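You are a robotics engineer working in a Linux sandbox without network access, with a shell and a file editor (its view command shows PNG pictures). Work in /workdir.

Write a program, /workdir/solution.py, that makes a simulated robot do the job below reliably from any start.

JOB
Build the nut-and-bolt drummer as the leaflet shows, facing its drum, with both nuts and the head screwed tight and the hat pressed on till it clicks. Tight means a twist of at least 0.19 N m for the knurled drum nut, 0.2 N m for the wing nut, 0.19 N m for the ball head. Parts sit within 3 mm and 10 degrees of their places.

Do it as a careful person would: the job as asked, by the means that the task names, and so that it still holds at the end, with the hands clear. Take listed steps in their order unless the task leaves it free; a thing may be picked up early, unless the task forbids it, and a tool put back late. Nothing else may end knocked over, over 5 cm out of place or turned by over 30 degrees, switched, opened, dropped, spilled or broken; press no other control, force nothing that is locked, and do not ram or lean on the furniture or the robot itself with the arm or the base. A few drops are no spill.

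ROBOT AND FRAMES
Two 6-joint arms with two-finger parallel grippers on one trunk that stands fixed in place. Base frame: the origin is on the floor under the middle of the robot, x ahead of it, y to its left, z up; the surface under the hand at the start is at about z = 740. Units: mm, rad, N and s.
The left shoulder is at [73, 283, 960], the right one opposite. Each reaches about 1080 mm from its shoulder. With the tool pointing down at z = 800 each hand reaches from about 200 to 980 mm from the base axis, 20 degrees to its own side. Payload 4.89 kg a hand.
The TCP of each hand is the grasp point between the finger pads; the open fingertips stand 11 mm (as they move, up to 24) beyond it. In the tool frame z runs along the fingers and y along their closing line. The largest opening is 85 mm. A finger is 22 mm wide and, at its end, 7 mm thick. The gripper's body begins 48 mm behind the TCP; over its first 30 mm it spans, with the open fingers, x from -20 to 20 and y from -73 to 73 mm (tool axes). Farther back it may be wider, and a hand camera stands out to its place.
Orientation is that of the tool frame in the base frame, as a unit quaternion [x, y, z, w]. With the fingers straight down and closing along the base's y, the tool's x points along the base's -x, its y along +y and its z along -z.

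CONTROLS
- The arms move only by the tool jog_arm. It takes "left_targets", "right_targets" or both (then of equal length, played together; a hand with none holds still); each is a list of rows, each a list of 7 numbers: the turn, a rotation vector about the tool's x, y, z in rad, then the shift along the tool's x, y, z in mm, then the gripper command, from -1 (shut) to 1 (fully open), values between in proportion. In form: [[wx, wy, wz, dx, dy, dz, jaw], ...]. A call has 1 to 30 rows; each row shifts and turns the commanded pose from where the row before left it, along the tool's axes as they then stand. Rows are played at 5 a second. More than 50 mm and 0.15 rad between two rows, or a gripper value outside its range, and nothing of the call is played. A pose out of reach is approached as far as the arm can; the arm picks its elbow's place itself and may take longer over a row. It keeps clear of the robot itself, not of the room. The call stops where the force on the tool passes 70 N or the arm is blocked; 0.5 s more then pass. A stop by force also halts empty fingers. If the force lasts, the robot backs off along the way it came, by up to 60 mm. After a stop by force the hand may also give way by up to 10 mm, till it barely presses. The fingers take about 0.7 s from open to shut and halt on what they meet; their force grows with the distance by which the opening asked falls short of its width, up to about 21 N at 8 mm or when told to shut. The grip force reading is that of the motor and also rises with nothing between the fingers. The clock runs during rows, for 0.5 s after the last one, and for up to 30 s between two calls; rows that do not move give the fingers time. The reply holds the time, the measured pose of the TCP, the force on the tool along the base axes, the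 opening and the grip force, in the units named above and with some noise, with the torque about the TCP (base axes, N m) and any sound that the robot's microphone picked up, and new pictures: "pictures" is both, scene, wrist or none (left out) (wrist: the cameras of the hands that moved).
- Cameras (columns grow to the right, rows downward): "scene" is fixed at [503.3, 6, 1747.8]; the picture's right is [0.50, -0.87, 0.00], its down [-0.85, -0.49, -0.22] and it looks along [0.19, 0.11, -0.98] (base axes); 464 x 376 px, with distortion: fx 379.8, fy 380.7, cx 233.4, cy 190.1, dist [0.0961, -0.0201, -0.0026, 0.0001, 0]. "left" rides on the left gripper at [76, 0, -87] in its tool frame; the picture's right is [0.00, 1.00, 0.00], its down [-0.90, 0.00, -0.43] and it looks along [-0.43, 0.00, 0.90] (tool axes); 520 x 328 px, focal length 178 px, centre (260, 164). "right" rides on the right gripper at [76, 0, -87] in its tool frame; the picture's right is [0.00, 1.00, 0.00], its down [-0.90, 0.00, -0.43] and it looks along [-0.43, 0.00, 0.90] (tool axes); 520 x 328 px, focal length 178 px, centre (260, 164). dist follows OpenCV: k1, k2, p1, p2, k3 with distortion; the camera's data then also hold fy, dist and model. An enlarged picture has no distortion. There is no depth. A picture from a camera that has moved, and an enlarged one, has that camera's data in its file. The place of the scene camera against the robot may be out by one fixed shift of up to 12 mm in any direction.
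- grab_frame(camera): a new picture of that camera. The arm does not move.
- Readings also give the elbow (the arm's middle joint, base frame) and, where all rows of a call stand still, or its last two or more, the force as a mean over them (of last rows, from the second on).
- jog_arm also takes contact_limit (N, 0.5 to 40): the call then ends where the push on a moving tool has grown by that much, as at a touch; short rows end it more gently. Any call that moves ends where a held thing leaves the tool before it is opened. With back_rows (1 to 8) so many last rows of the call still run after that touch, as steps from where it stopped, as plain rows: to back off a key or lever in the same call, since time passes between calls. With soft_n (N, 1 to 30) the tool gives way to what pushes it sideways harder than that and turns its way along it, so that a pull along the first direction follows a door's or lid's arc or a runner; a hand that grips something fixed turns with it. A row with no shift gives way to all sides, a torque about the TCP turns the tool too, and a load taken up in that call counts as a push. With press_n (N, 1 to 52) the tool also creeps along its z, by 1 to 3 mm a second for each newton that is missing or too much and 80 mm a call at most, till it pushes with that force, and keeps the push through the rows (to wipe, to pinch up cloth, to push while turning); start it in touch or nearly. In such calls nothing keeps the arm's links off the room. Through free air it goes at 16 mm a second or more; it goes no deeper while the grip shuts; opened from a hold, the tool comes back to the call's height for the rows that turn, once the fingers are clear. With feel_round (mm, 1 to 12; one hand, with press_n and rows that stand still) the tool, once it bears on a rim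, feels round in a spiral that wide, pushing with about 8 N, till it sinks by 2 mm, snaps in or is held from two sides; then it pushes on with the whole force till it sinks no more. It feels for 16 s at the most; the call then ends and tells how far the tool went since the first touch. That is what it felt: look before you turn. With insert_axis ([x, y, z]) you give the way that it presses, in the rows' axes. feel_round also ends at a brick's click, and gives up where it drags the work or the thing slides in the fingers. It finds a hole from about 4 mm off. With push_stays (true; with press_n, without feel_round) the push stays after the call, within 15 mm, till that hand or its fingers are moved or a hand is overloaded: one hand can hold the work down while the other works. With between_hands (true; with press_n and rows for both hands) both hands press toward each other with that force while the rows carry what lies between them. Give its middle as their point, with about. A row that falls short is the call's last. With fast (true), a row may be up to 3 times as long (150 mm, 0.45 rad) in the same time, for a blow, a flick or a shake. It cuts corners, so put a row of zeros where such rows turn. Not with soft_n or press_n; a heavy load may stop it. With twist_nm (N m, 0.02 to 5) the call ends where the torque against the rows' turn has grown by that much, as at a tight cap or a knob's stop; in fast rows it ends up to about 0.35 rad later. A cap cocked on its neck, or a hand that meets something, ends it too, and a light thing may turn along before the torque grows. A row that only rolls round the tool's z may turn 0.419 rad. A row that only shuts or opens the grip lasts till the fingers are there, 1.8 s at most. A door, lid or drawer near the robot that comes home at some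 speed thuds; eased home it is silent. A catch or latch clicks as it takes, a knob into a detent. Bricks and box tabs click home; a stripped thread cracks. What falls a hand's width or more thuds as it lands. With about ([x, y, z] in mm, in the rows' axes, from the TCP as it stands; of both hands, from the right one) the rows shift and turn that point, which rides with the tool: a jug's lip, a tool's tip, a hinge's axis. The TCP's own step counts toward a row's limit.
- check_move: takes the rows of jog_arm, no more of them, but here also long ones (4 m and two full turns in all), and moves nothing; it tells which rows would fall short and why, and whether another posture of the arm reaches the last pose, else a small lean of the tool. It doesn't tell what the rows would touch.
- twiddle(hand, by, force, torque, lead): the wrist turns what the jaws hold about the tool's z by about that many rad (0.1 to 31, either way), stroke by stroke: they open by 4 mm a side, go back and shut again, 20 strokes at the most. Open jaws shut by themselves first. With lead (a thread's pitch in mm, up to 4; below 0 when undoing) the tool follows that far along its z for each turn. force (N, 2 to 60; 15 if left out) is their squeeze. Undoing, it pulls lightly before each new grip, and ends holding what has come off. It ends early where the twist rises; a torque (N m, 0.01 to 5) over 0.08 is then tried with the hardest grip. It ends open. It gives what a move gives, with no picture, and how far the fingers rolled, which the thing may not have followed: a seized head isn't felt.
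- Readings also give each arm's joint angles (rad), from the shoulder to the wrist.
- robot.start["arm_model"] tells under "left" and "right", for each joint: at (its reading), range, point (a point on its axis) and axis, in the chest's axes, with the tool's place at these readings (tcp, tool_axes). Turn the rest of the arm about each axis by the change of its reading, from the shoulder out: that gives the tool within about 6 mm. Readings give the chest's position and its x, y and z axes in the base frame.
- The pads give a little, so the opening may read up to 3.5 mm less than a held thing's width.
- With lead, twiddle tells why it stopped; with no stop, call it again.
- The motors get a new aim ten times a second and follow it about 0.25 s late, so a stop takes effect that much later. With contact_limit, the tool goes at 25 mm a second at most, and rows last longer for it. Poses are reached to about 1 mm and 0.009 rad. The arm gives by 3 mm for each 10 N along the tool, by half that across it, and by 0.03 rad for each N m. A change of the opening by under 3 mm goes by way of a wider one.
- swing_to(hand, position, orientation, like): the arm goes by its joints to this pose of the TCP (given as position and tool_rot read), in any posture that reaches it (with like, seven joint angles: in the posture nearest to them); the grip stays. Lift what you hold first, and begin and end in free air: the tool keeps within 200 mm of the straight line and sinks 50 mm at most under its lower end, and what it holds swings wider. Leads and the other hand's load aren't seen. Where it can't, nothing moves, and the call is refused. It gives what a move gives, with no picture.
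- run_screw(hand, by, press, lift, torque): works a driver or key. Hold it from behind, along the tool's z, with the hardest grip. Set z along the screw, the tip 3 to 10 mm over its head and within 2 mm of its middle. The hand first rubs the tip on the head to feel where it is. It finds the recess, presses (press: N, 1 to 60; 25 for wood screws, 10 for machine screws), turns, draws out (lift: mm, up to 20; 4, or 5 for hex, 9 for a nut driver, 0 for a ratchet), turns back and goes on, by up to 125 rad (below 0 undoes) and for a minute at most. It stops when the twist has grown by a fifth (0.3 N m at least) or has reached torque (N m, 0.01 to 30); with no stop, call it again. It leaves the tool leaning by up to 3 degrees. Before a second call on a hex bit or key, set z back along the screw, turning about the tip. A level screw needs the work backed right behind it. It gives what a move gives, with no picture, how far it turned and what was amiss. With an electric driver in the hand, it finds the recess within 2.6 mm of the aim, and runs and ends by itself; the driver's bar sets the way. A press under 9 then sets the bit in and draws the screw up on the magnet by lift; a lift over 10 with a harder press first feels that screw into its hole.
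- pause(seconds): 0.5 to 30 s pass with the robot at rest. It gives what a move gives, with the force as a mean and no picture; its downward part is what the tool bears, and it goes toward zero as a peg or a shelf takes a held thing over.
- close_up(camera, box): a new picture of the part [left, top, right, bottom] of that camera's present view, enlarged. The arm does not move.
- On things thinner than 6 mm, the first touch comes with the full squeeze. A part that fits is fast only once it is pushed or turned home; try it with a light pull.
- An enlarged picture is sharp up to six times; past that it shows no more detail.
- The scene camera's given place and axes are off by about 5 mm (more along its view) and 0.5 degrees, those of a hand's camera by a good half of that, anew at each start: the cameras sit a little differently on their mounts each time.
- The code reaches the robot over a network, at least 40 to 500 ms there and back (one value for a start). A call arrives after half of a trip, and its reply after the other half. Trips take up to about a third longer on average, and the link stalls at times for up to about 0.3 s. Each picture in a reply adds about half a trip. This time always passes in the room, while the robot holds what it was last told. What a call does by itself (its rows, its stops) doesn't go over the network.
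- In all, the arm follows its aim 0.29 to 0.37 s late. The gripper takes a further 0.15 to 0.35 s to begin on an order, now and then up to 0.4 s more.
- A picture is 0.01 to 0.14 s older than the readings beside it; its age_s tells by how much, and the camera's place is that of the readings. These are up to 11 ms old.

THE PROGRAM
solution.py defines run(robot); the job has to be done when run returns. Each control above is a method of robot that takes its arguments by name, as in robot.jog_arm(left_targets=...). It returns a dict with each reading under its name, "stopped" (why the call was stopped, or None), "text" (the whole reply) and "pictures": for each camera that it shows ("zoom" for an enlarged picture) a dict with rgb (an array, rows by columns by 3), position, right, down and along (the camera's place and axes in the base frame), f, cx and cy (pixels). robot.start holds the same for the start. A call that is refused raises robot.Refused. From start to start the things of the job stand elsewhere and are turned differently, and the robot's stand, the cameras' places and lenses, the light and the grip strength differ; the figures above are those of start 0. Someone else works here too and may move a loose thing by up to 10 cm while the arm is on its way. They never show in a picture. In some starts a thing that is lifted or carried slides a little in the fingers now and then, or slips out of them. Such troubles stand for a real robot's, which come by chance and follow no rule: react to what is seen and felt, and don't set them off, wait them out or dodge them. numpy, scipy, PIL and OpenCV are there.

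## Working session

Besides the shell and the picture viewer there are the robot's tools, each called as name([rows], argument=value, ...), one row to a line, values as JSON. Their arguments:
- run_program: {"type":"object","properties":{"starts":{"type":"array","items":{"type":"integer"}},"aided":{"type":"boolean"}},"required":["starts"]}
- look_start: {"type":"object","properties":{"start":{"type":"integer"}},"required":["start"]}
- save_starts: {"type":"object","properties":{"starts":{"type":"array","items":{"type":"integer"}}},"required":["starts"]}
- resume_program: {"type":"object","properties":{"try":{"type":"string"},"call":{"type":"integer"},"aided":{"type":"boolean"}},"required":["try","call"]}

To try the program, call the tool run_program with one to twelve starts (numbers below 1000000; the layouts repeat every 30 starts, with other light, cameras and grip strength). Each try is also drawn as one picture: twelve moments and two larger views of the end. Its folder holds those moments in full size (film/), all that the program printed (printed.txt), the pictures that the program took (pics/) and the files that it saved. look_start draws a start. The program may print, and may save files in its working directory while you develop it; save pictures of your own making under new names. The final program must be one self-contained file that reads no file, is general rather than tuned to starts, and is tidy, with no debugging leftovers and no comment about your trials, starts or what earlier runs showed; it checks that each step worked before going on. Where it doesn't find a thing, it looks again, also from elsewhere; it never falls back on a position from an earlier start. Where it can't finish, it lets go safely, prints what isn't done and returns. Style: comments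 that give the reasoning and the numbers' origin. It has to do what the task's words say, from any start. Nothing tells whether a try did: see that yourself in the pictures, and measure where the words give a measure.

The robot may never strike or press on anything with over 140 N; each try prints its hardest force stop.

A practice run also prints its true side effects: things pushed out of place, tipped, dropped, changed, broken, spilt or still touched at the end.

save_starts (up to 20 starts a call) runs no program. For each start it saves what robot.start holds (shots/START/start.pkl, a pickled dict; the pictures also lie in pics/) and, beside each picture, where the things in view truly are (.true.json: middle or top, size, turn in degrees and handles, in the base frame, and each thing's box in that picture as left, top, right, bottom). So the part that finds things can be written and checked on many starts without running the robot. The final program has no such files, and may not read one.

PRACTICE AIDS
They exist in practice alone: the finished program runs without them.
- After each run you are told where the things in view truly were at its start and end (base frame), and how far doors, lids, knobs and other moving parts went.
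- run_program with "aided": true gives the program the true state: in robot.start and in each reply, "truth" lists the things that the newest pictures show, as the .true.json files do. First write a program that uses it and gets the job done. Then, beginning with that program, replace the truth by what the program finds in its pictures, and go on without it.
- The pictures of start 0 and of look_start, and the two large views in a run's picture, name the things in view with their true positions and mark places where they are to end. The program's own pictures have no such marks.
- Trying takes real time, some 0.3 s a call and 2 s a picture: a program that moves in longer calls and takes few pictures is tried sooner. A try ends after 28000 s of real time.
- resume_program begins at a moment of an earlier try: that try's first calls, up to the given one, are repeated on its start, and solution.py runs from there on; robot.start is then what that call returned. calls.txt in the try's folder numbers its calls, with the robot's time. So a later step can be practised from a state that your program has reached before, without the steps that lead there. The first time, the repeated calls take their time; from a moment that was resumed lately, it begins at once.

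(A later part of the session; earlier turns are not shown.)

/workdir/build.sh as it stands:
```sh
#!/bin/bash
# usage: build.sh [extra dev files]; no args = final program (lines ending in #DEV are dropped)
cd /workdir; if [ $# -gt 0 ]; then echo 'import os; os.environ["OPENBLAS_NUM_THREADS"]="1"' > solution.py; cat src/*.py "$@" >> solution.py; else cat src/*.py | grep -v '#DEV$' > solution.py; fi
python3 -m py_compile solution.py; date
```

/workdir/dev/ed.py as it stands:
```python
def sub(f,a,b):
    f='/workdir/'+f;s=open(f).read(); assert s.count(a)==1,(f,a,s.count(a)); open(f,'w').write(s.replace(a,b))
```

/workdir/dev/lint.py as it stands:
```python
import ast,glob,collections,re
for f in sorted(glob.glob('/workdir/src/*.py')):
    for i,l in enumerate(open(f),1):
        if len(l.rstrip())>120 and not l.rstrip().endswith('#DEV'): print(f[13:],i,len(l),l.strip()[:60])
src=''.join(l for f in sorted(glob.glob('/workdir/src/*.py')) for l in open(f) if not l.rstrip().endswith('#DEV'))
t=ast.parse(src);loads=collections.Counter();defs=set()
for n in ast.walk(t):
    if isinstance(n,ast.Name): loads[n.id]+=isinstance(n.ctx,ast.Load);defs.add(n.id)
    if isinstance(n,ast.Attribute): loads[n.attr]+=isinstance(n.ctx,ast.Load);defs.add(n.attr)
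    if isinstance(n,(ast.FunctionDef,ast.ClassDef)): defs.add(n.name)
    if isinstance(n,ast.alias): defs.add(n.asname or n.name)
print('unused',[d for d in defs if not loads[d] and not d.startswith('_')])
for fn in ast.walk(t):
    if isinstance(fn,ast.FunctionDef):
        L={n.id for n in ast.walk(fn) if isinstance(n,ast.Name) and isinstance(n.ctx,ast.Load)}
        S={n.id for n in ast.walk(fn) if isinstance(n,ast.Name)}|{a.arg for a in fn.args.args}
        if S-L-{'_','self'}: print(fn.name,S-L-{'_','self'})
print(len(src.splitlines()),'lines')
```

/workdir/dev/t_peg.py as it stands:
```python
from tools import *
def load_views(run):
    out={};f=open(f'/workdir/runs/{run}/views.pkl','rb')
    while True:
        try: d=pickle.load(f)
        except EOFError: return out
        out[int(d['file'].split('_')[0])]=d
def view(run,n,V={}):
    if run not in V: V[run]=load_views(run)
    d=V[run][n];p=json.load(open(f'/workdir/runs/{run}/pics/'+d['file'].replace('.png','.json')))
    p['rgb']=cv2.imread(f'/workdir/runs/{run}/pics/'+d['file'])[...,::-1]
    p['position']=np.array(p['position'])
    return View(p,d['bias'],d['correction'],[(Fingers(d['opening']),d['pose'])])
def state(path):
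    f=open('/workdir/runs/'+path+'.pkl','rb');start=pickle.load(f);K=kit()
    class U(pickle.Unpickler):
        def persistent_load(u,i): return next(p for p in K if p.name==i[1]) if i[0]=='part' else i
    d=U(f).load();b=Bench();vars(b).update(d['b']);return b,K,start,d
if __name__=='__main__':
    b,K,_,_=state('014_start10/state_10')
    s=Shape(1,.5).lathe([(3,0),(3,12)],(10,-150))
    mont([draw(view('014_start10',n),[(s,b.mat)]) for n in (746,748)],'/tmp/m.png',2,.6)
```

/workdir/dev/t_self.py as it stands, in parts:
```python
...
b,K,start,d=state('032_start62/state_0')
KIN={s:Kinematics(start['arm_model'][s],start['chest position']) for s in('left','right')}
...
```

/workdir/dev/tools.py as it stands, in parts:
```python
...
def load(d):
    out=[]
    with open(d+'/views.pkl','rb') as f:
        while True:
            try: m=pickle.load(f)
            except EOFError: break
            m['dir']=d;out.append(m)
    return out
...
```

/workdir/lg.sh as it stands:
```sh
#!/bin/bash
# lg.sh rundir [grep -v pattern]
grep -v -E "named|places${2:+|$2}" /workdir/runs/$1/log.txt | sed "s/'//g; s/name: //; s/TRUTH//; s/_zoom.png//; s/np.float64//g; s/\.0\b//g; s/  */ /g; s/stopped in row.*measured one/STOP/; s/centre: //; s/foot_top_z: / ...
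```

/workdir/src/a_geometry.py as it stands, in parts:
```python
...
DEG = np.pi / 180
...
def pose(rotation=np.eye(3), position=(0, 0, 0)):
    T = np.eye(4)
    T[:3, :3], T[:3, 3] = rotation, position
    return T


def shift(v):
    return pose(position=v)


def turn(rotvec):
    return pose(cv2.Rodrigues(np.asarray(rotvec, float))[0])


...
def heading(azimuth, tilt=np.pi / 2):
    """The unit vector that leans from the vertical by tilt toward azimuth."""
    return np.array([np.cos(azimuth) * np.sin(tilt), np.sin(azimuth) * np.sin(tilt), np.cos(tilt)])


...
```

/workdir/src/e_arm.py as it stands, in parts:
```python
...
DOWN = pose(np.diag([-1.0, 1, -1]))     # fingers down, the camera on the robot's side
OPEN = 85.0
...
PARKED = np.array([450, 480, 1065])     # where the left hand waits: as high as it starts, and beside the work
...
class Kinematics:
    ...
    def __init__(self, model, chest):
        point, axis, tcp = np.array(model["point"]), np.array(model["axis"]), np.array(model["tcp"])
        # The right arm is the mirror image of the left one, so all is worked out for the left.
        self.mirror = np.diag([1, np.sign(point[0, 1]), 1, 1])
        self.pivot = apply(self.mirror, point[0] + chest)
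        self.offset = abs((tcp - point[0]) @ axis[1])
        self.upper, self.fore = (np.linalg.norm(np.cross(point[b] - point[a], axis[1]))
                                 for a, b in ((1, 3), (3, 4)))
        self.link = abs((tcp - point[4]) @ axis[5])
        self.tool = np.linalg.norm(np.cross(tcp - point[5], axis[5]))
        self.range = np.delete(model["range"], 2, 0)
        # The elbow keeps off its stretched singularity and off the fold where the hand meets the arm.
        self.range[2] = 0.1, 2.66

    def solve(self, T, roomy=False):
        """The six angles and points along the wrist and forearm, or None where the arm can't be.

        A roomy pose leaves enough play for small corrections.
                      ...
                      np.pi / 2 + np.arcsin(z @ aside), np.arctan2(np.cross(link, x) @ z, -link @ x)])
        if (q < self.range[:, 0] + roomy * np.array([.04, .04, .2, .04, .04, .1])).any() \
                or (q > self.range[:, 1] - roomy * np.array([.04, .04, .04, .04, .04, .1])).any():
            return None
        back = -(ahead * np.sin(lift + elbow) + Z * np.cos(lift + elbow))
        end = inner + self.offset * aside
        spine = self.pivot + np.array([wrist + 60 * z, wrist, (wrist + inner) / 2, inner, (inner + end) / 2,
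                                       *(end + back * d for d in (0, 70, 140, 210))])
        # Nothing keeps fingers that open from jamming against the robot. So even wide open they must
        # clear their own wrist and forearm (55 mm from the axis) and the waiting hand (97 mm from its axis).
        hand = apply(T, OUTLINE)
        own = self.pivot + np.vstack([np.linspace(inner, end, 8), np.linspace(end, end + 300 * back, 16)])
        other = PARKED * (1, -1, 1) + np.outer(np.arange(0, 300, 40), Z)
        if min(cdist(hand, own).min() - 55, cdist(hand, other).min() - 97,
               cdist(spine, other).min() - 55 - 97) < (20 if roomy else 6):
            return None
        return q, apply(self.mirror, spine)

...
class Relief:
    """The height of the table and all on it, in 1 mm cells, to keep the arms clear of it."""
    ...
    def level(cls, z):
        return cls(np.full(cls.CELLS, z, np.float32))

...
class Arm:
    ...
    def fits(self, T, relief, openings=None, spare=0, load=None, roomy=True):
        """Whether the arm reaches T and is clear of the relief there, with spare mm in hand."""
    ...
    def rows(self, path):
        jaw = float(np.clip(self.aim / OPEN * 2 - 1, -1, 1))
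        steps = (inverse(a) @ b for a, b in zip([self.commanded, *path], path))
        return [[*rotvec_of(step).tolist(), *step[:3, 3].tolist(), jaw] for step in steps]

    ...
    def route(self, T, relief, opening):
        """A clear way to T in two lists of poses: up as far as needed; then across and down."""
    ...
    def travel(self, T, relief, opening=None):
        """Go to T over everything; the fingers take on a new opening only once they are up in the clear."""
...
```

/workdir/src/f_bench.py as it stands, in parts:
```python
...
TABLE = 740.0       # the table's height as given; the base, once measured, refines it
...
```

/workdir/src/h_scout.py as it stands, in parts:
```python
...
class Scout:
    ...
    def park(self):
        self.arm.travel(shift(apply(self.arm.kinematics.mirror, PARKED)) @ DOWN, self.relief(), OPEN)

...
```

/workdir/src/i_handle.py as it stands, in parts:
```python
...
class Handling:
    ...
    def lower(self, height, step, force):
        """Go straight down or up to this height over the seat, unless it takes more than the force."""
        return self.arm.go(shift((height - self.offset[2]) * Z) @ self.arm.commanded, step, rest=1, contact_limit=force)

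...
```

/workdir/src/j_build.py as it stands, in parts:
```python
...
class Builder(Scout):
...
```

View /workdir/runs/041_start26/film.png

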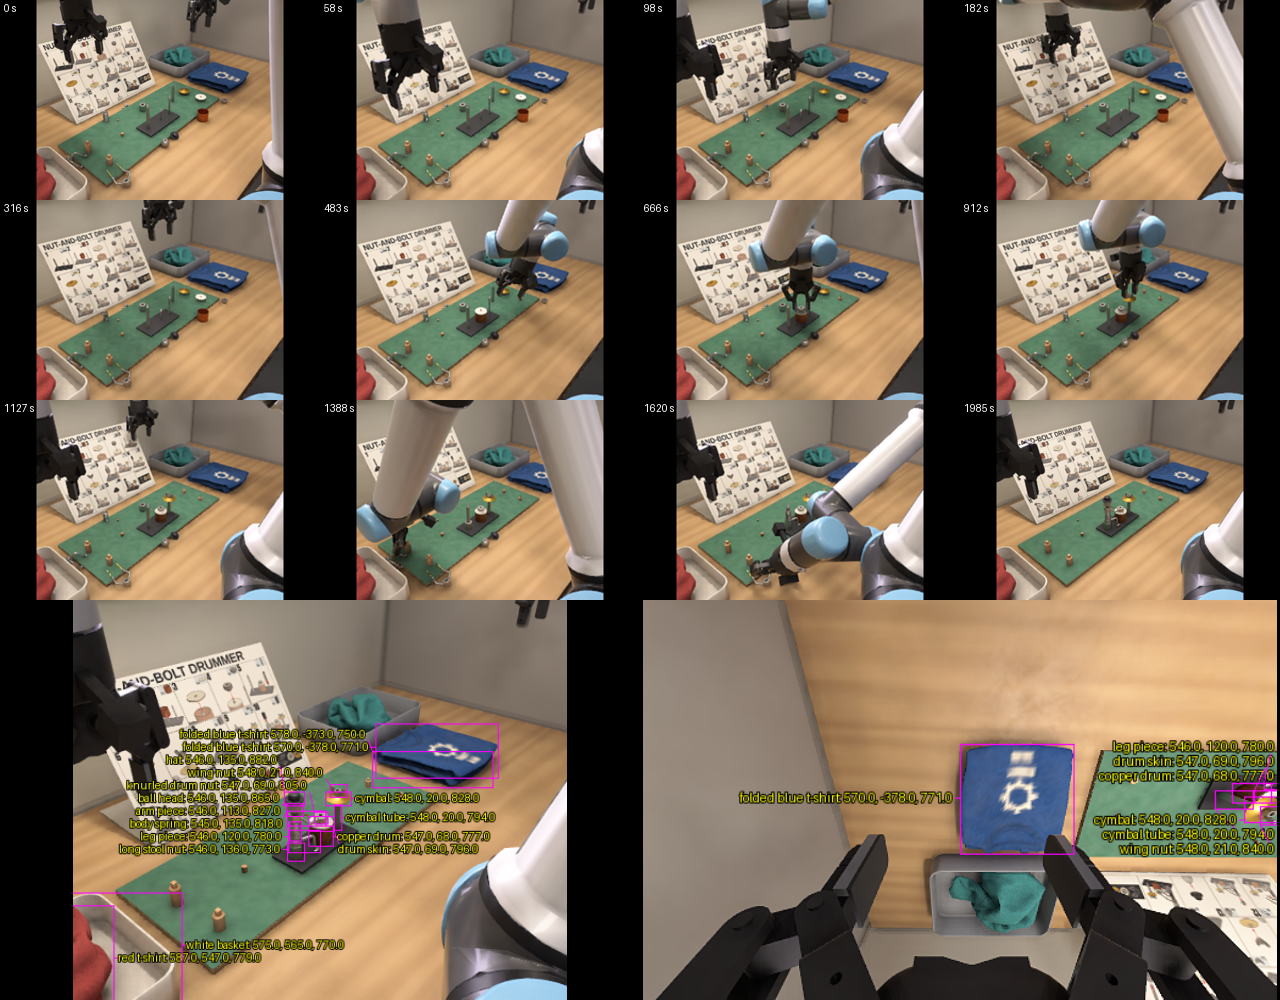

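```bash
cd /workdir && ./lg.sh 030_start46 | grep -B4 -A4 "falls short"; cat > dev/t_short.py <<'E'
from t_self import *
for f in sorted(glob.glob('/workdir/runs/0[34][012]*/rows.pkl')):
    F=open(f,'rb');last={}
    while True:
        try: n,side,kk,p,r,st,ex=pickle.load(F)
        except EOFError: break
        T=pose(Rotation.from_quat(r).as_matrix(),p)
        if side in last and not st and 'press_n' not in kk:
            W=last[side]
            for row in kk[side+'_targets']: W=W@pose(turn(row[:3])[:3,:3],row[3:6])
            miss=np.linalg.norm((W-T)[:3,3])
            if miss>6:
                s=KIN[side].solve(T);s2=KIN[side].solve(W)
                print(f[14:25],n,side,round(miss),p,W[:3,3],T[:3,2],ex[:150]);print('   ',s and s[0],s and s[1][[1,3,5,8]].round().tolist());print('   ',s2 and s2[0],s2 and s2[1][[1,3,5,8]].round().tolist())
        last[side]=T
E
cd dev; python3 t_short.py | head -60
```

```text
 1707 slid to [ 0.06 0.21 12.11] 11.999974106023274 [-2.5 2.2 1.7]
 1720 base 749 0 0.61 [-0.22 -0.01] [-0.25]
 1720 on post 748 0.58 [0.19 0.38 0. ] [-0.26 0.06 -0.11]
 1721 SAVED 7 701
 1727 MISHAP leg piece the right hand falls short
 1737 inspect leg piece 0.45 [480.34 267.08 748.88] [0.23 0.02 0.28] 33
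 1737 plan right 0.9 24.7 34.7 final True lean 17 14 tip [-0.39 0. -0.25] goal [598.1 83.65 791.99]
 1741 last look 771 0.5 [-0.17 -0.13 0.1 ]
 1752 held 776 [0.64 0.61 0.58 0.55 0.55 0.07 0.06] tool shift [0.59 0.02 0.01] turn [-0.03 0.49 0.17]
030_start30 419 right 9 [816.9, -151.4, 892.6] [ 815.4  -154.81  884.3 ] [-0.06 -0.   -1.  ] 
    [0.17 0.87 0.95 1.76 1.56 0.17] [[830.0, -151.0, 1134.0], [732.0, -168.0, 1140.0], [755.0, -300.0, 1140.0], [554.0, -335.0, 1190.0]]
    [0.17 0.87 0.97 1.78 1.56 0.17] [[829.0, -155.0, 1126.0], [730.0, -171.0, 1131.0], [753.0, -304.0, 1131.0], [553.0, -337.0, 1187.0]]
030_start30 455 right 7 [909.1, -113.6, 838.2] [ 907.97 -107.88  841.84] [ 0.14  0.05 -0.99] 
    [0.19 1.09 0.73 1.97 1.54 0.26] [[874.0, -127.0, 1077.0], [777.0, -146.0, 1062.0], [803.0, -277.0, 1062.0], [603.0, -316.0, 1114.0]]
    [0.2  1.09 0.72 1.96 1.54 0.27] [[873.0, -122.0, 1081.0], [776.0, -141.0, 1066.0], [803.0, -273.0, 1066.0], [602.0, -312.0, 1115.0]]
030_start30 680 left 7 [862.0, 4.4, 859.5] [865.02  10.03 861.2 ] [ 0.1   0.14 -0.99] 
    [0.37 1.2  0.42 1.66 1.74 0.88] [[838.0, -29.0, 1098.0], [745.0, 7.0, 1094.0], [794.0, 132.0, 1094.0], [598.0, 209.0, 1104.0]]
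    [0.37 1.2  0.42 1.66 1.74 0.86] [[841.0, -23.0, 1100.0], [747.0, 13.0, 1095.0], [795.0, 138.0, 1095.0], [600.0, 213.0, 1105.0]]
030_start37 8 left 7 [572.1, 84.2, 1000.6] [566.94  80.84 998.47] [ 0.15  0.   -0.99] 
    [0.38 0.25 1.71 2.09 1.63 0.38] [[535.0, 83.0, 1240.0], [444.0, 120.0, 1226.0], [494.0, 245.0, 1226.0], [313.0, 318.0, 1304.0]]
    [0.39 0.24 1.72 2.1  1.63 0.39] [[530.0, 81.0, 1238.0], [438.0, 119.0, 1223.0], [489.0, 243.0, 1223.0], [310.0, 317.0, 1303.0]]
030_start37 118 right 7 [736.2, 27.2, 915.3] [741.29  27.93 919.86] [ 0.14 -0.06 -0.99] 
    [0.45 0.8  1.06 1.96 1.69 0.37] [[702.0, 41.0, 1155.0], [613.0, -2.0, 1144.0], [671.0, -123.0, 1144.0], [491.0, -211.0, 1205.0]]
    [0.45 0.81 1.04 1.95 1.68 0.37] [[707.0, 42.0, 1159.0], [618.0, -2.0, 1149.0], [676.0, -122.0, 1149.0], [494.0, -210.0, 1205.0]]
030_start37 128 right 7 [643.1, -136.8, 923.5] [ 642.42 -143.45  923.56] [ 0.15  0.06 -0.99] 
    [0.24 0.39 1.73 2.28 1.55 0.31] [[608.0, -151.0, 1163.0], [512.0, -174.0, 1147.0], [543.0, -304.0, 1147.0], [369.0, -346.0, 1257.0]]
    [0.22 0.39 1.74 2.27 1.54 0.3 ] [[609.0, -158.0, 1163.0], [512.0, -180.0, 1148.0], [542.0, -310.0, 1148.0], [368.0, -350.0, 1258.0]]
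030_start37 131 right 6 [640.1, 161.6, 923.3] [643.57 166.5  924.48] [ 0.14 -0.05 -0.99] 
    [0.66 0.84 0.97 1.88 1.7  0.59] [[607.0, 174.0, 1163.0], [529.0, 113.0, 1155.0], [611.0, 7.0, 1155.0], [449.0, -118.0, 1203.0]]
    [0.66 0.85 0.94 1.86 1.7  0.59] [[610.0, 179.0, 1164.0], [531.0, 118.0, 1156.0], [614.0, 12.0, 1156.0], [452.0, -114.0, 1201.0]]
030_start37 162 left 6 [515.5, 240.9, 951.3] [516.5  242.18 957.27] [-0.06  0.   -1.  ] 
    [0.1  0.09 1.97 2.01 1.57 0.1 ] [[529.0, 240.0, 1193.0], [430.0, 250.0, 1199.0], [443.0, 383.0, 1199.0], [258.0, 401.0, 1298.0]]
    [0.09 0.08 1.96 1.99 1.57 0.09] [[530.0, 242.0, 1199.0], [430.0, 251.0, 1204.0], [443.0, 385.0, 1204.0], [257.0, 402.0, 1300.0]]
030_start37 174 left 9 [726.5, 34.3, 871.8] [725.72  38.19 864.22] [ 0.15 -0.05 -0.99] 
    [0.35 0.71 1.36 2.22 1.57 0.42] [[691.0, 48.0, 1111.0], [598.0, 81.0, 1095.0], [644.0, 207.0, 1095.0], [471.0, 270.0, 1196.0]]
    [0.34 0.71 1.37 2.24 1.56 0.42] [[691.0, 52.0, 1103.0], [598.0, 85.0, 1088.0], [643.0, 212.0, 1088.0], [471.0, 273.0, 1192.0]]
030_start37 418 left 7 [670.8, -152.2, 889.0] [ 665.76 -155.04  885.5 ] [-0.05 -0.   -1.  ] 
    [0.58 0.96 0.78 1.7  1.54 0.59] [[684.0, -152.0, 1131.0], [600.0, -97.0, 1135.0], [674.0, 15.0, 1135.0], [501.0, 129.0, 1171.0]]
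    [0.59 0.96 0.79 1.71 1.54 0.59] [[679.0, -155.0, 1127.0], [596.0, -100.0, 1132.0], [671.0, 12.0, 1132.0], [499.0, 127.0, 1170.0]]
030_start37 607 right 8 [444.3, -483.4, 1068.3] [ 450.33 -480.18 1065.21] [-0. -0. -1.] 
    [-0.51 -0.29  2.01  1.72  1.57 -0.51] [[445.0, -483.0, 1310.0], [358.0, -434.0, 1310.0], [292.0, -551.0, 1310.0], [111.0, -449.0, 1341.0]]
    [-0.5  -0.28  2.01  1.73  1.57 -0.5 ] [[450.0, -480.0, 1307.0], [363.0, -432.0, 1307.0], [298.0, -550.0, 1307.0], [116.0, -451.0, 1340.0]]
030_start37 793 left 6 [528.0, 228.9, 863.4] [528.53 222.76 865.07] [ 0.15  0.29 -0.94] 
    [0.28 0.28 2.11 2.45 1.9  0.25] [[491.0, 158.0, 1092.0], [395.0, 186.0, 1085.0], [431.0, 315.0, 1085.0], [292.0, 354.0, 1237.0]]
    [0.29 0.28 2.1  2.45 1.9  0.26] [[491.0, 153.0, 1094.0], [395.0, 181.0, 1087.0], [433.0, 310.0, 1087.0], [293.0, 351.0, 1238.0]]
030_start43 738 right 7 [456.4, -478.7, 1064.0] [ 450. -480. 1065.] [-0. -0. -1.] 
    [-0.49 -0.26  2.    1.74  1.58 -0.49] [[457.0, -478.0, 1306.0], [368.0, -431.0, 1306.0], [306.0, -550.0, 1306.0], [123.0, -453.0, 1341.0]]
    [-0.5  -0.28  2.01  1.73  1.57 -0.5 ] [[450.0, -480.0, 1307.0], [362.0, -432.0, 1307.0], [298.0, -550.0, 1307.0], [116.0, -451.0, 1340.0]]
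030_start43 918 left 6 [598.1, 83.8, 902.6] [597.78  84.   896.13] [ 0.01  0.   -1.  ] heard: snap
    [0.35 0.44 1.67 2.12 1.58 0.35] [[596.0, 83.0, 1145.0], [502.0, 117.0, 1144.0], [547.0, 243.0, 1144.0], [378.0, 305.0, 1251.0]]
    [0.35 0.45 1.68 2.13 1.57 0.34] [[595.0, 84.0, 1138.0], [501.0, 118.0, 1137.0], [547.0, 244.0, 1137.0], [379.0, 305.0, 1248.0]]
030_start46 58 right 7 [614.6, 32.4, 1003.2] [617.21  29.71 997.79] [ 0.15  0.   -0.99] 
    [0.52 0.48 1.36 1.98 1.65 0.52] [[577.0, 32.0, 1242.0], [492.0, -17.0, 1229.0], [558.0, -133.0, 1229.0], [383.0, -234.0, 1286.0]]
    [0.52 0.49 1.37 1.99 1.65 0.51] [[580.0, 30.0, 1237.0], [494.0, -19.0, 1224.0], [560.0, -136.0, 1224.0], [385.0, -235.0, 1284.0]]
030_start46 89 right 7 [840.8, -269.1, 1043.7] [ 842.15 -269.72 1036.91] [-0.11 -0.   -0.99] 
    [0.02 0.87 0.55 1.31 1.57 0.02] [[867.0, -269.0, 1284.0], [768.0, -271.0, 1295.0], [771.0, -405.0, 1295.0], [563.0, -409.0, 1263.0]]
    [0.02 0.86 0.57 1.33 1.57 0.02] [[868.0, -270.0, 1278.0], [769.0, -272.0, 1288.0], [771.0, -406.0, 1288.0], [563.0, -410.0, 1261.0]]
030_start46 704 right 7 [501.1, 326.1, 848.4] [502.82 331.61 844.92] [ 0.1  -0.13 -0.99] 
    None None
    None None
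030_start46 705 right 7 [501.1, 326.0, 848.4] [502.96 331.29 845.08] [ 0.1  -0.13 -0.99] 
    None None
    None None
030_start46 706 right 6 [501.0, 326.1, 848.3] [502.96 331.29 845.08] [ 0.1  -0.13 -0.99] 
    None None
    None None
030_start46 825 right 7 [444.1, -481.9, 1062.8] [ 450. -480. 1065.] [ 0. -0. -1.] 
    [-0.51 -0.29  2.02  1.74  1.57 -0.51] [[443.0, -481.0, 1305.0], [356.0, -432.0, 1304.0], [290.0, -549.0, 1304.0], [110.0, -448.0, 1338.0]]
    [-0.5  -0.28  2.01  1.73  1.57 -0.5 ] [[450.0, -480.0, 1307.0], [362.0, -432.0, 1307.0], [298.0, -550.0, 1307.0], [116.0, -451.0, 1340.0]]Traceback (most recent call last):
  File "/workdir/dev/t_short.py", line 14, in <module>
    print(f[14:25],n,side,round(miss),p,W[:3,3],T[:3,2],ex[:150]);print('   ',s and s[0],s and s[1][[1,3,5,8]].round().tolist());print('   ',s2 and s2[0],s2 and s2[1][[1,3,5,8]].round().tolist())
                                                                                                                                 ~~~~~^^^^^^^^^^^^^^^^^^^^^^^^^^^^^^^^^^^^^^^^^^^^^^^^^^^^^^^^^^^^^
BrokenPipeError: [Errno 32] Broken pipe
```

```bash
cd /workdir && cat > dev/x9.py <<'E'
def run(robot):
    s=Builder(robot);rel=Relief.level(TABLE+11);rng=np.random.default_rng(1);R=[]
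    s.park();s.arm=s.arms[0];s.park();arm=s.arm=s.arms[1]
    arm.travel(shift((600,-50,1040))@DOWN,rel)
    while len(R)<500:
        T=shift(rng.uniform((350,-450,770),(750,480,950)))@turn(rng.uniform(0,66)*DEG*heading(rng.uniform(0,6.3)))@turn(Z*rng.uniform(-3.2,3.2))@DOWN
        if not arm.fits(T,rel): continue
        try: a,b=arm.route(T,rel,OPEN)
        except Mishap: continue
        if len(a+b)>30: continue
        r=robot.check_move(right_targets=arm.rows(a+b))
        R.append((T,a+b,r['text']))
        if len(R)%50==0: pickle.dump(R,open('checks.pkl','wb'))
E
./build.sh dev/rec.py dev/x9.py
```

```text
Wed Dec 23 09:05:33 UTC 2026
```

run_program(starts=[26], aided=true)

```text
start 26: the program ran to its end; ended at 110 s after 503 calls; force stops 0; side effects: none; picture: runs/042_start26/film.png
truly, at the start (base frame, mm): copper drum middle [446.0, -57.0, 758.0], turned -151.0 degrees; drum skin middle [520.0, -155.0, 764.0], turned -90.0 degrees; cymbal tube middle [600.0, -70.0, 786.0], turned -90.0 degrees; cymbal middle [605.0, -155.0, 765.0], turned -90.0 degrees; long stool nut middle [646.0, 60.0, 765.0], turned -42.0 degrees; leg piece middle [610.0, 384.0, 752.0], turned -160.0 degrees; body spring middle [700.0, 196.0, 770.0], turned 56.0 degrees; arm piece middle [461.0, 337.0, 756.0], turned -1.0 degrees; knurled drum nut middle [443.0, -216.0, 747.0], turned -3.0 degrees; wing nut middle [727.0, 78.0, 746.0], turned -77.0 degrees; ball head middle [455.0, 150.0, 756.0], turned 42.0 degrees; hat middle [456.0, 95.0, 754.0], turned 71.0 degrees; drummer base middle [545.0, 80.0, 804.0], turned -90.0 degrees; green work mat middle [590.0, 80.0, 767.0], turned -90.0 degrees; folded blue t-shirt middle [570.0, -378.0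, 771.0], turned -89.0 degrees; drummer leaflet middle [862.0, 63.0, 873.0], turned -91.0 degrees
truly, at the end (base frame, mm): copper drum middle [446.0, -57.0, 758.0], turned -151.0 degrees; drum skin middle [520.0, -155.0, 764.0], turned -90.0 degrees; cymbal tube middle [600.0, -70.0, 786.0], turned -90.0 degrees; cymbal middle [605.0, -155.0, 765.0], turned -90.0 degrees; long stool nut middle [646.0, 60.0, 765.0], turned -42.0 degrees; leg piece middle [610.0, 384.0, 752.0], turned -160.0 degrees; body spring middle [700.0, 196.0, 770.0], turned 56.0 degrees; arm piece middle [461.0, 337.0, 756.0], turned -1.0 degrees; knurled drum nut middle [443.0, -216.0, 747.0], turned -3.0 degrees; wing nut middle [727.0, 78.0, 746.0], turned -77.0 degrees; ball head middle [455.0, 150.0, 756.0], turned 42.0 degrees; hat middle [456.0, 95.0, 754.0], turned 71.0 degrees; drummer base middle [545.0, 80.0, 804.0], turned -90.0 degrees; red t-shirt middle [587.0, 547.0, 779.0], its own corners (two of the hem, then the upper outer ends) [[613.0, 486.0, 745.0], [566.0, 537.0, 745.0], [599.0, 654.0, 745.0], [628.0, 571.0, 745.0]], the middle of its top edge [606.0, 562.0, 823.0], 17% lying open; green work mat middle [590.0, 80.0, 767.0], turned -90.0 degrees; white basket middle [575.0, 565.0, 770.0], turned -90.0 degrees
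```

```bash
cd /workdir && ./build.sh && cat > dev/t_chk.py <<'E'
from t_self import *
import collections,re
R=pickle.load(open(sorted(glob.glob('/workdir/runs/*/checks.pkl'))[-1],'rb'))
print(collections.Counter(re.sub(r'[\d.]+','#',r[2])[:200] for r in R).most_common(12))
for T,path,text in R:
    if 'short' in text and 'none' not in text.lower()[:30]:
        s=KIN['right'].solve(T)
        print(T[:3,3].round(),s and s[0],s and s[1][[1,3,5,8]].round().astype(int).tolist(),len(path),text[:130].replace('\n',' '))
E
cd dev; python3 t_chk.py | cut -c1-900 | head -70
```

```text
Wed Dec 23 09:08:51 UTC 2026
[('every row is in reach', 494), ('right hand would fall short: row # (row #: the arm would meet the other arm; short by # mm and # rad; no clear posture reaches the last pose from here; it does with the tool turned by [-#, #, -#] rad ', 4), ('right hand would fall short: row # (row #: the arm would meet the other arm; short by # mm and # rad; no clear posture reaches the last pose from here; it does with the tool turned by [#, #, #] rad ab', 1), ('right hand would fall short: row # (row #: the arm would meet the other arm; short by # mm and # rad; no clear posture reaches the last pose from here; it does with the tool turned by [#, #, -#] rad a', 1)]
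[392. 139. 838.] [1.1  0.73 1.58 2.17 2.4  1.6 ] [[244, 239, 1001], [199, 151, 1014], [318, 90, 1014], [248, -48, 1156]] 8 right hand would fall short: row 8 (row 8: the arm would meet the other arm; short by 4.0 mm and 0.017 rad; no clear posture reach
[366. 171. 888.] [1.15 0.65 1.56 2.16 2.34 0.63] [[215, 248, 1062], [174, 157, 1066], [296, 101, 1066], [226, -53, 1191]] 8 right hand would fall short: row 8 (row 8: the arm would meet the other arm; short by 4.0 mm and 0.017 rad; no clear posture reach
[451. 229. 810.] [ 1.11  0.96  1.4   2.59  2.52 -2.92] [[261, 287, 948], [217, 200, 926], [337, 140, 926], [272, 7, 1074]] 29 right hand would fall short: row 29 (row 29: the arm would meet the other arm; short by 12.0 mm and 0.122 rad; no clear posture re
[368. 140. 942.] [1.2  0.6  1.68 2.26 2.67 2.01] [[168, 221, 1052], [132, 128, 1054], [256, 79, 1054], [198, -69, 1192]] 13 right hand would fall short: row 13 (row 13: the arm would meet the other arm; short by 22.0 mm and 0.122 rad; no clear posture re
[398. 261. 939.] [1.17 0.73 1.43 2.5  2.4  0.56] [[212, 281, 1093], [176, 194, 1060], [299, 141, 1060], [230, -20, 1176]] 8 right hand would fall short: row 8 (row 8: the arm would meet the other arm; short by 3.0 mm and 0.0 rad; no clear posture reaches
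[420. 264. 846.] [ 1.14  0.9   1.25  2.22  2.37 -1.37] [[258, 327, 1014], [216, 237, 1008], [338, 181, 1008], [264, 21, 1123]] 18 right hand would fall short: row 18 (row 18: the arm would meet the other arm; short by 8.0 mm and 0.052 rad; no clear posture rea
```

```bash
cd /workdir && cat > /tmp/e3.py <<'E'
import sys;sys.path.insert(0,'/workdir/dev')
from ed import sub
sub('src/e_arm.py','''        self.range[2] = 0.1, 2.66
''','''        self.range[2] = 0.1, 2.66
        # The other arm, as two upright columns: its waiting hand, and the front of its shoulder.
        self.other = np.vstack([foot * (1, -1, 1) + np.outer(np.arange(0, 300, 40), Z)
                                for foot in (PARKED, self.pivot + (50, 0, -80))])
''')
sub('src/e_arm.py','''        # Nothing keeps fingers that open from jamming against the robot. So even wide open they must
        # clear their own wrist and forearm (55 mm from the axis) and the waiting hand (97 mm from its axis).
''','''        # Nothing keeps fingers that open from jamming against the robot, so they must clear it even wide open.
        # The wrist and the forearm reach 55 mm from their axes, and a hand, with its camera, 97 mm.
''')
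sub('src/e_arm.py','''        other = PARKED * (1, -1, 1) + np.outer(np.arange(0, 300, 40), Z)
        if min(cdist(hand, own).min() - 55, cdist(hand, other).min() - 97,
               cdist(spine, other).min() - 55 - 97) < (20 if roomy else 6):
''','''        if min(cdist(hand, own).min() - 55, cdist(hand, self.other).min() - 97,
               cdist(spine, self.other).min() - 55 - 97) < (20 if roomy else 6):
''')
E
python3 /tmp/e3.py; cd dev; python3 - <<'E'
from t_self import *
import collections
R=pickle.load(open(sorted(glob.glob('/workdir/runs/*/checks.pkl'))[-1],'rb'))
print(collections.Counter(('short' in t,KIN['right'].solve(T,True) is None,KIN['right'].solve(T) is None) for T,p,t in R))
T=pose(Rotation.from_quat([0.831,-0.223,0.491,0.136]).as_matrix(),[614.9,200.5,809.7]);print(KIN['right'].solve(T))
E
(timeout 400 python3 t_mc.py 600 800 > /tmp/mc_new.txt 2>&1 &) ; timeout 400 python3 t_mc.py 800 1000 > /tmp/mc_old.txt 2>&1; sleep 2; wc -l /tmp/mc_{new,old}.txt; grep -h -v "n3 n[23] OK" /tmp/mc_{new,old}.txt
```

```text
Counter({(False, False, False): 494, (True, False, False): 6})
None
   80 /tmp/mc_new.txt
   81 /tmp/mc_old.txt
  161 total
```

```bash
cd /workdir && python3 - <<'E'
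import sys;sys.path.insert(0,'/workdir/dev')
from ed import sub
sub('src/e_arm.py','''its waiting hand, and the front of its shoulder.
''','''its waiting hand, and its shoulder, then swung 30 degrees out.
''')
sub('src/e_arm.py','self.pivot + (50, 0, -80))','self.pivot + self.offset * heading(-60 * DEG) - 80 * Z)')
E
cd dev; python3 - <<'E'
from t_self import *
import collections
print(KIN['right'].pivot,KIN['right'].other[[0,8]])
R=pickle.load(open(sorted(glob.glob('/workdir/runs/*/checks.pkl'))[-1],'rb'))
print(collections.Counter(('short' in t,KIN['right'].solve(T,True) is None,KIN['right'].solve(T) is None) for T,p,t in R))
E
(timeout 400 python3 t_mc.py 600 800 > /tmp/mc_new.txt 2>&1 &) ; timeout 400 python3 t_mc.py 800 1000 > /tmp/mc_old.txt 2>&1; sleep 2; wc -l /tmp/mc_{new,old}.txt; grep -h -v "n3 n[23] OK" /tmp/mc_{new,old}.txt; sed -n 1,80p ../src/e_arm.py
```

```text
[ 60.  420.  960.2] [[ 450.   -480.   1065.  ]
 [ 127.02 -303.92  880.2 ]]
Counter({(False, False, False): 488, (True, True, True): 6, (False, True, False): 4, (False, True, True): 2})
  63 /tmp/mc_new.txt
  62 /tmp/mc_old.txt
 125 total

# ----------------------------------------------------------------------------
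# The arms.
# ----------------------------------------------------------------------------

DOWN = pose(np.diag([-1.0, 1, -1]))     # fingers down, the camera on the robot's side
OPEN = 85.0
SAG = 20.0      # mm kept free under a carried part, which may slide down in the fingers
GIVE = 0.3      # mm by which the arm gives for each newton along the tool
BRUSH = 2.0     # N sideways that show a contact: four times the noise of a reading
PARKED = np.array([450, 480, 1065])     # where the left hand waits: as high as it starts, and beside the work
# The hand's outermost points in the tool frame: the open fingertips, their linkage and the camera.
OUTLINE = np.vstack([lattice((-11, 11), (-50, 50), [11]), lattice((-17, 17), (-74, 74), (-31, -95)), (85, 0, -95)])


class Trouble(Exception):
    """The job can't go on."""


class Mishap(Trouble):
    """A step didn't work, but is worth another go after a new look."""


class Kinematics:
    """Closed-form joint angles of one arm, in the posture that it starts in."""

    def __init__(self, model, chest):
        point, axis, tcp = np.array(model["point"]), np.array(model["axis"]), np.array(model["tcp"])
        # The right arm is the mirror image of the left one, so all is worked out for the left.
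        self.mirror = np.diag([1, np.sign(point[0, 1]), 1, 1])
        self.pivot = apply(self.mirror, point[0] + chest)
        self.offset = abs((tcp - point[0]) @ axis[1])
        self.upper, self.fore = (np.linalg.norm(np.cross(point[b] - point[a], axis[1]))
                                 for a, b in ((1, 3), (3, 4)))
        self.link = abs((tcp - point[4]) @ axis[5])
        self.tool = np.linalg.norm(np.cross(tcp - point[5], axis[5]))
        self.range = np.delete(model["range"], 2, 0)
        # The elbow keeps off its stretched singularity and off the fold where the hand meets the arm.
        self.range[2] = 0.1, 2.66
        # The other arm, as two upright columns: its waiting hand, and its shoulder, then swung 30 degrees out.
        self.other = np.vstack([foot * (1, -1, 1) + np.outer(np.arange(0, 300, 40), Z)
                                for foot in (PARKED, self.pivot + self.offset * heading(-60 * DEG) - 80 * Z)])

    def solve(self, T, roomy=False):
        """The six angles and points along the wrist and forearm, or None where the arm can't be.

        A roomy pose leaves enough play for small corrections.
        """
        T = self.mirror @ T @ self.mirror
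        x, z = T[:3, 0], T[:3, 2]
        wrist = T[:3, 3] - self.tool * z - self.pivot
        distance = np.hypot(*wrist[:2])
        if distance < 1.5 * self.offset:
            return None
        pan = np.arctan2(wrist[1], wrist[0]) + np.arcsin(self.offset / distance)
        ahead, aside = heading(pan), heading(pan + np.pi / 2)
        link = unit(np.cross(z, aside))
        inner = wrist - self.link * link
        u, v = inner @ ahead, inner[2]
        cos = (u * u + v * v - self.upper ** 2 - self.fore ** 2) / (2 * self.upper * self.fore)
        if abs(cos) > 1 or abs(z @ aside) > 0.95:
            return None
        elbow = np.arccos(cos)
        lift = np.arctan2(u, v) - np.arctan2(self.fore * np.sin(elbow), self.upper + self.fore * cos)
        q = np.array([-pan, lift, elbow, lift + elbow - np.arctan2(-link[2], link @ ahead),
                      np.pi / 2 + np.arcsin(z @ aside), np.arctan2(np.cross(link, x) @ z, -link @ x)])
        if (q < self.range[:, 0] + roomy * np.array([.04, .04, .2, .04, .04, .1])).any() \
                or (q > self.range[:, 1] - roomy * np.array([.04, .04, .04, .04, .04, .1])).any():
            return None
        back = -(ahead * np.sin(lift + elbow) + Z * np.cos(lift + elbow))
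        end = inner + self.offset * aside
        spine = self.pivot + np.array([wrist + 60 * z, wrist, (wrist + inner) / 2, inner, (inner + end) / 2,
                                       *(end + back * d for d in (0, 70, 140, 210))])
        # Nothing keeps fingers that open from jamming against the robot, so they must clear it even wide open.
        # The wrist and the forearm reach 55 mm from their axes, and a hand, with its camera, 97 mm.
        hand = apply(T, OUTLINE)
        own = self.pivot + np.vstack([np.linspace(inner, end, 8), np.linspace(end, end + 300 * back, 16)])
        if min(cdist(hand, own).min() - 55, cdist(hand, self.other).min() - 97,
               cdist(spine, self.other).min() - 55 - 97) < (20 if roomy else 6):
            return None
```

```bash
cd /workdir && ./build.sh && cp solution.py bak/final_043.py && cp -r src bak/src043 && python3 dev/lint.py; awk 'length>120' solution.py | wc -l
```

```text
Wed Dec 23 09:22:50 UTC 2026
unused ['run']
2362 lines
0
```

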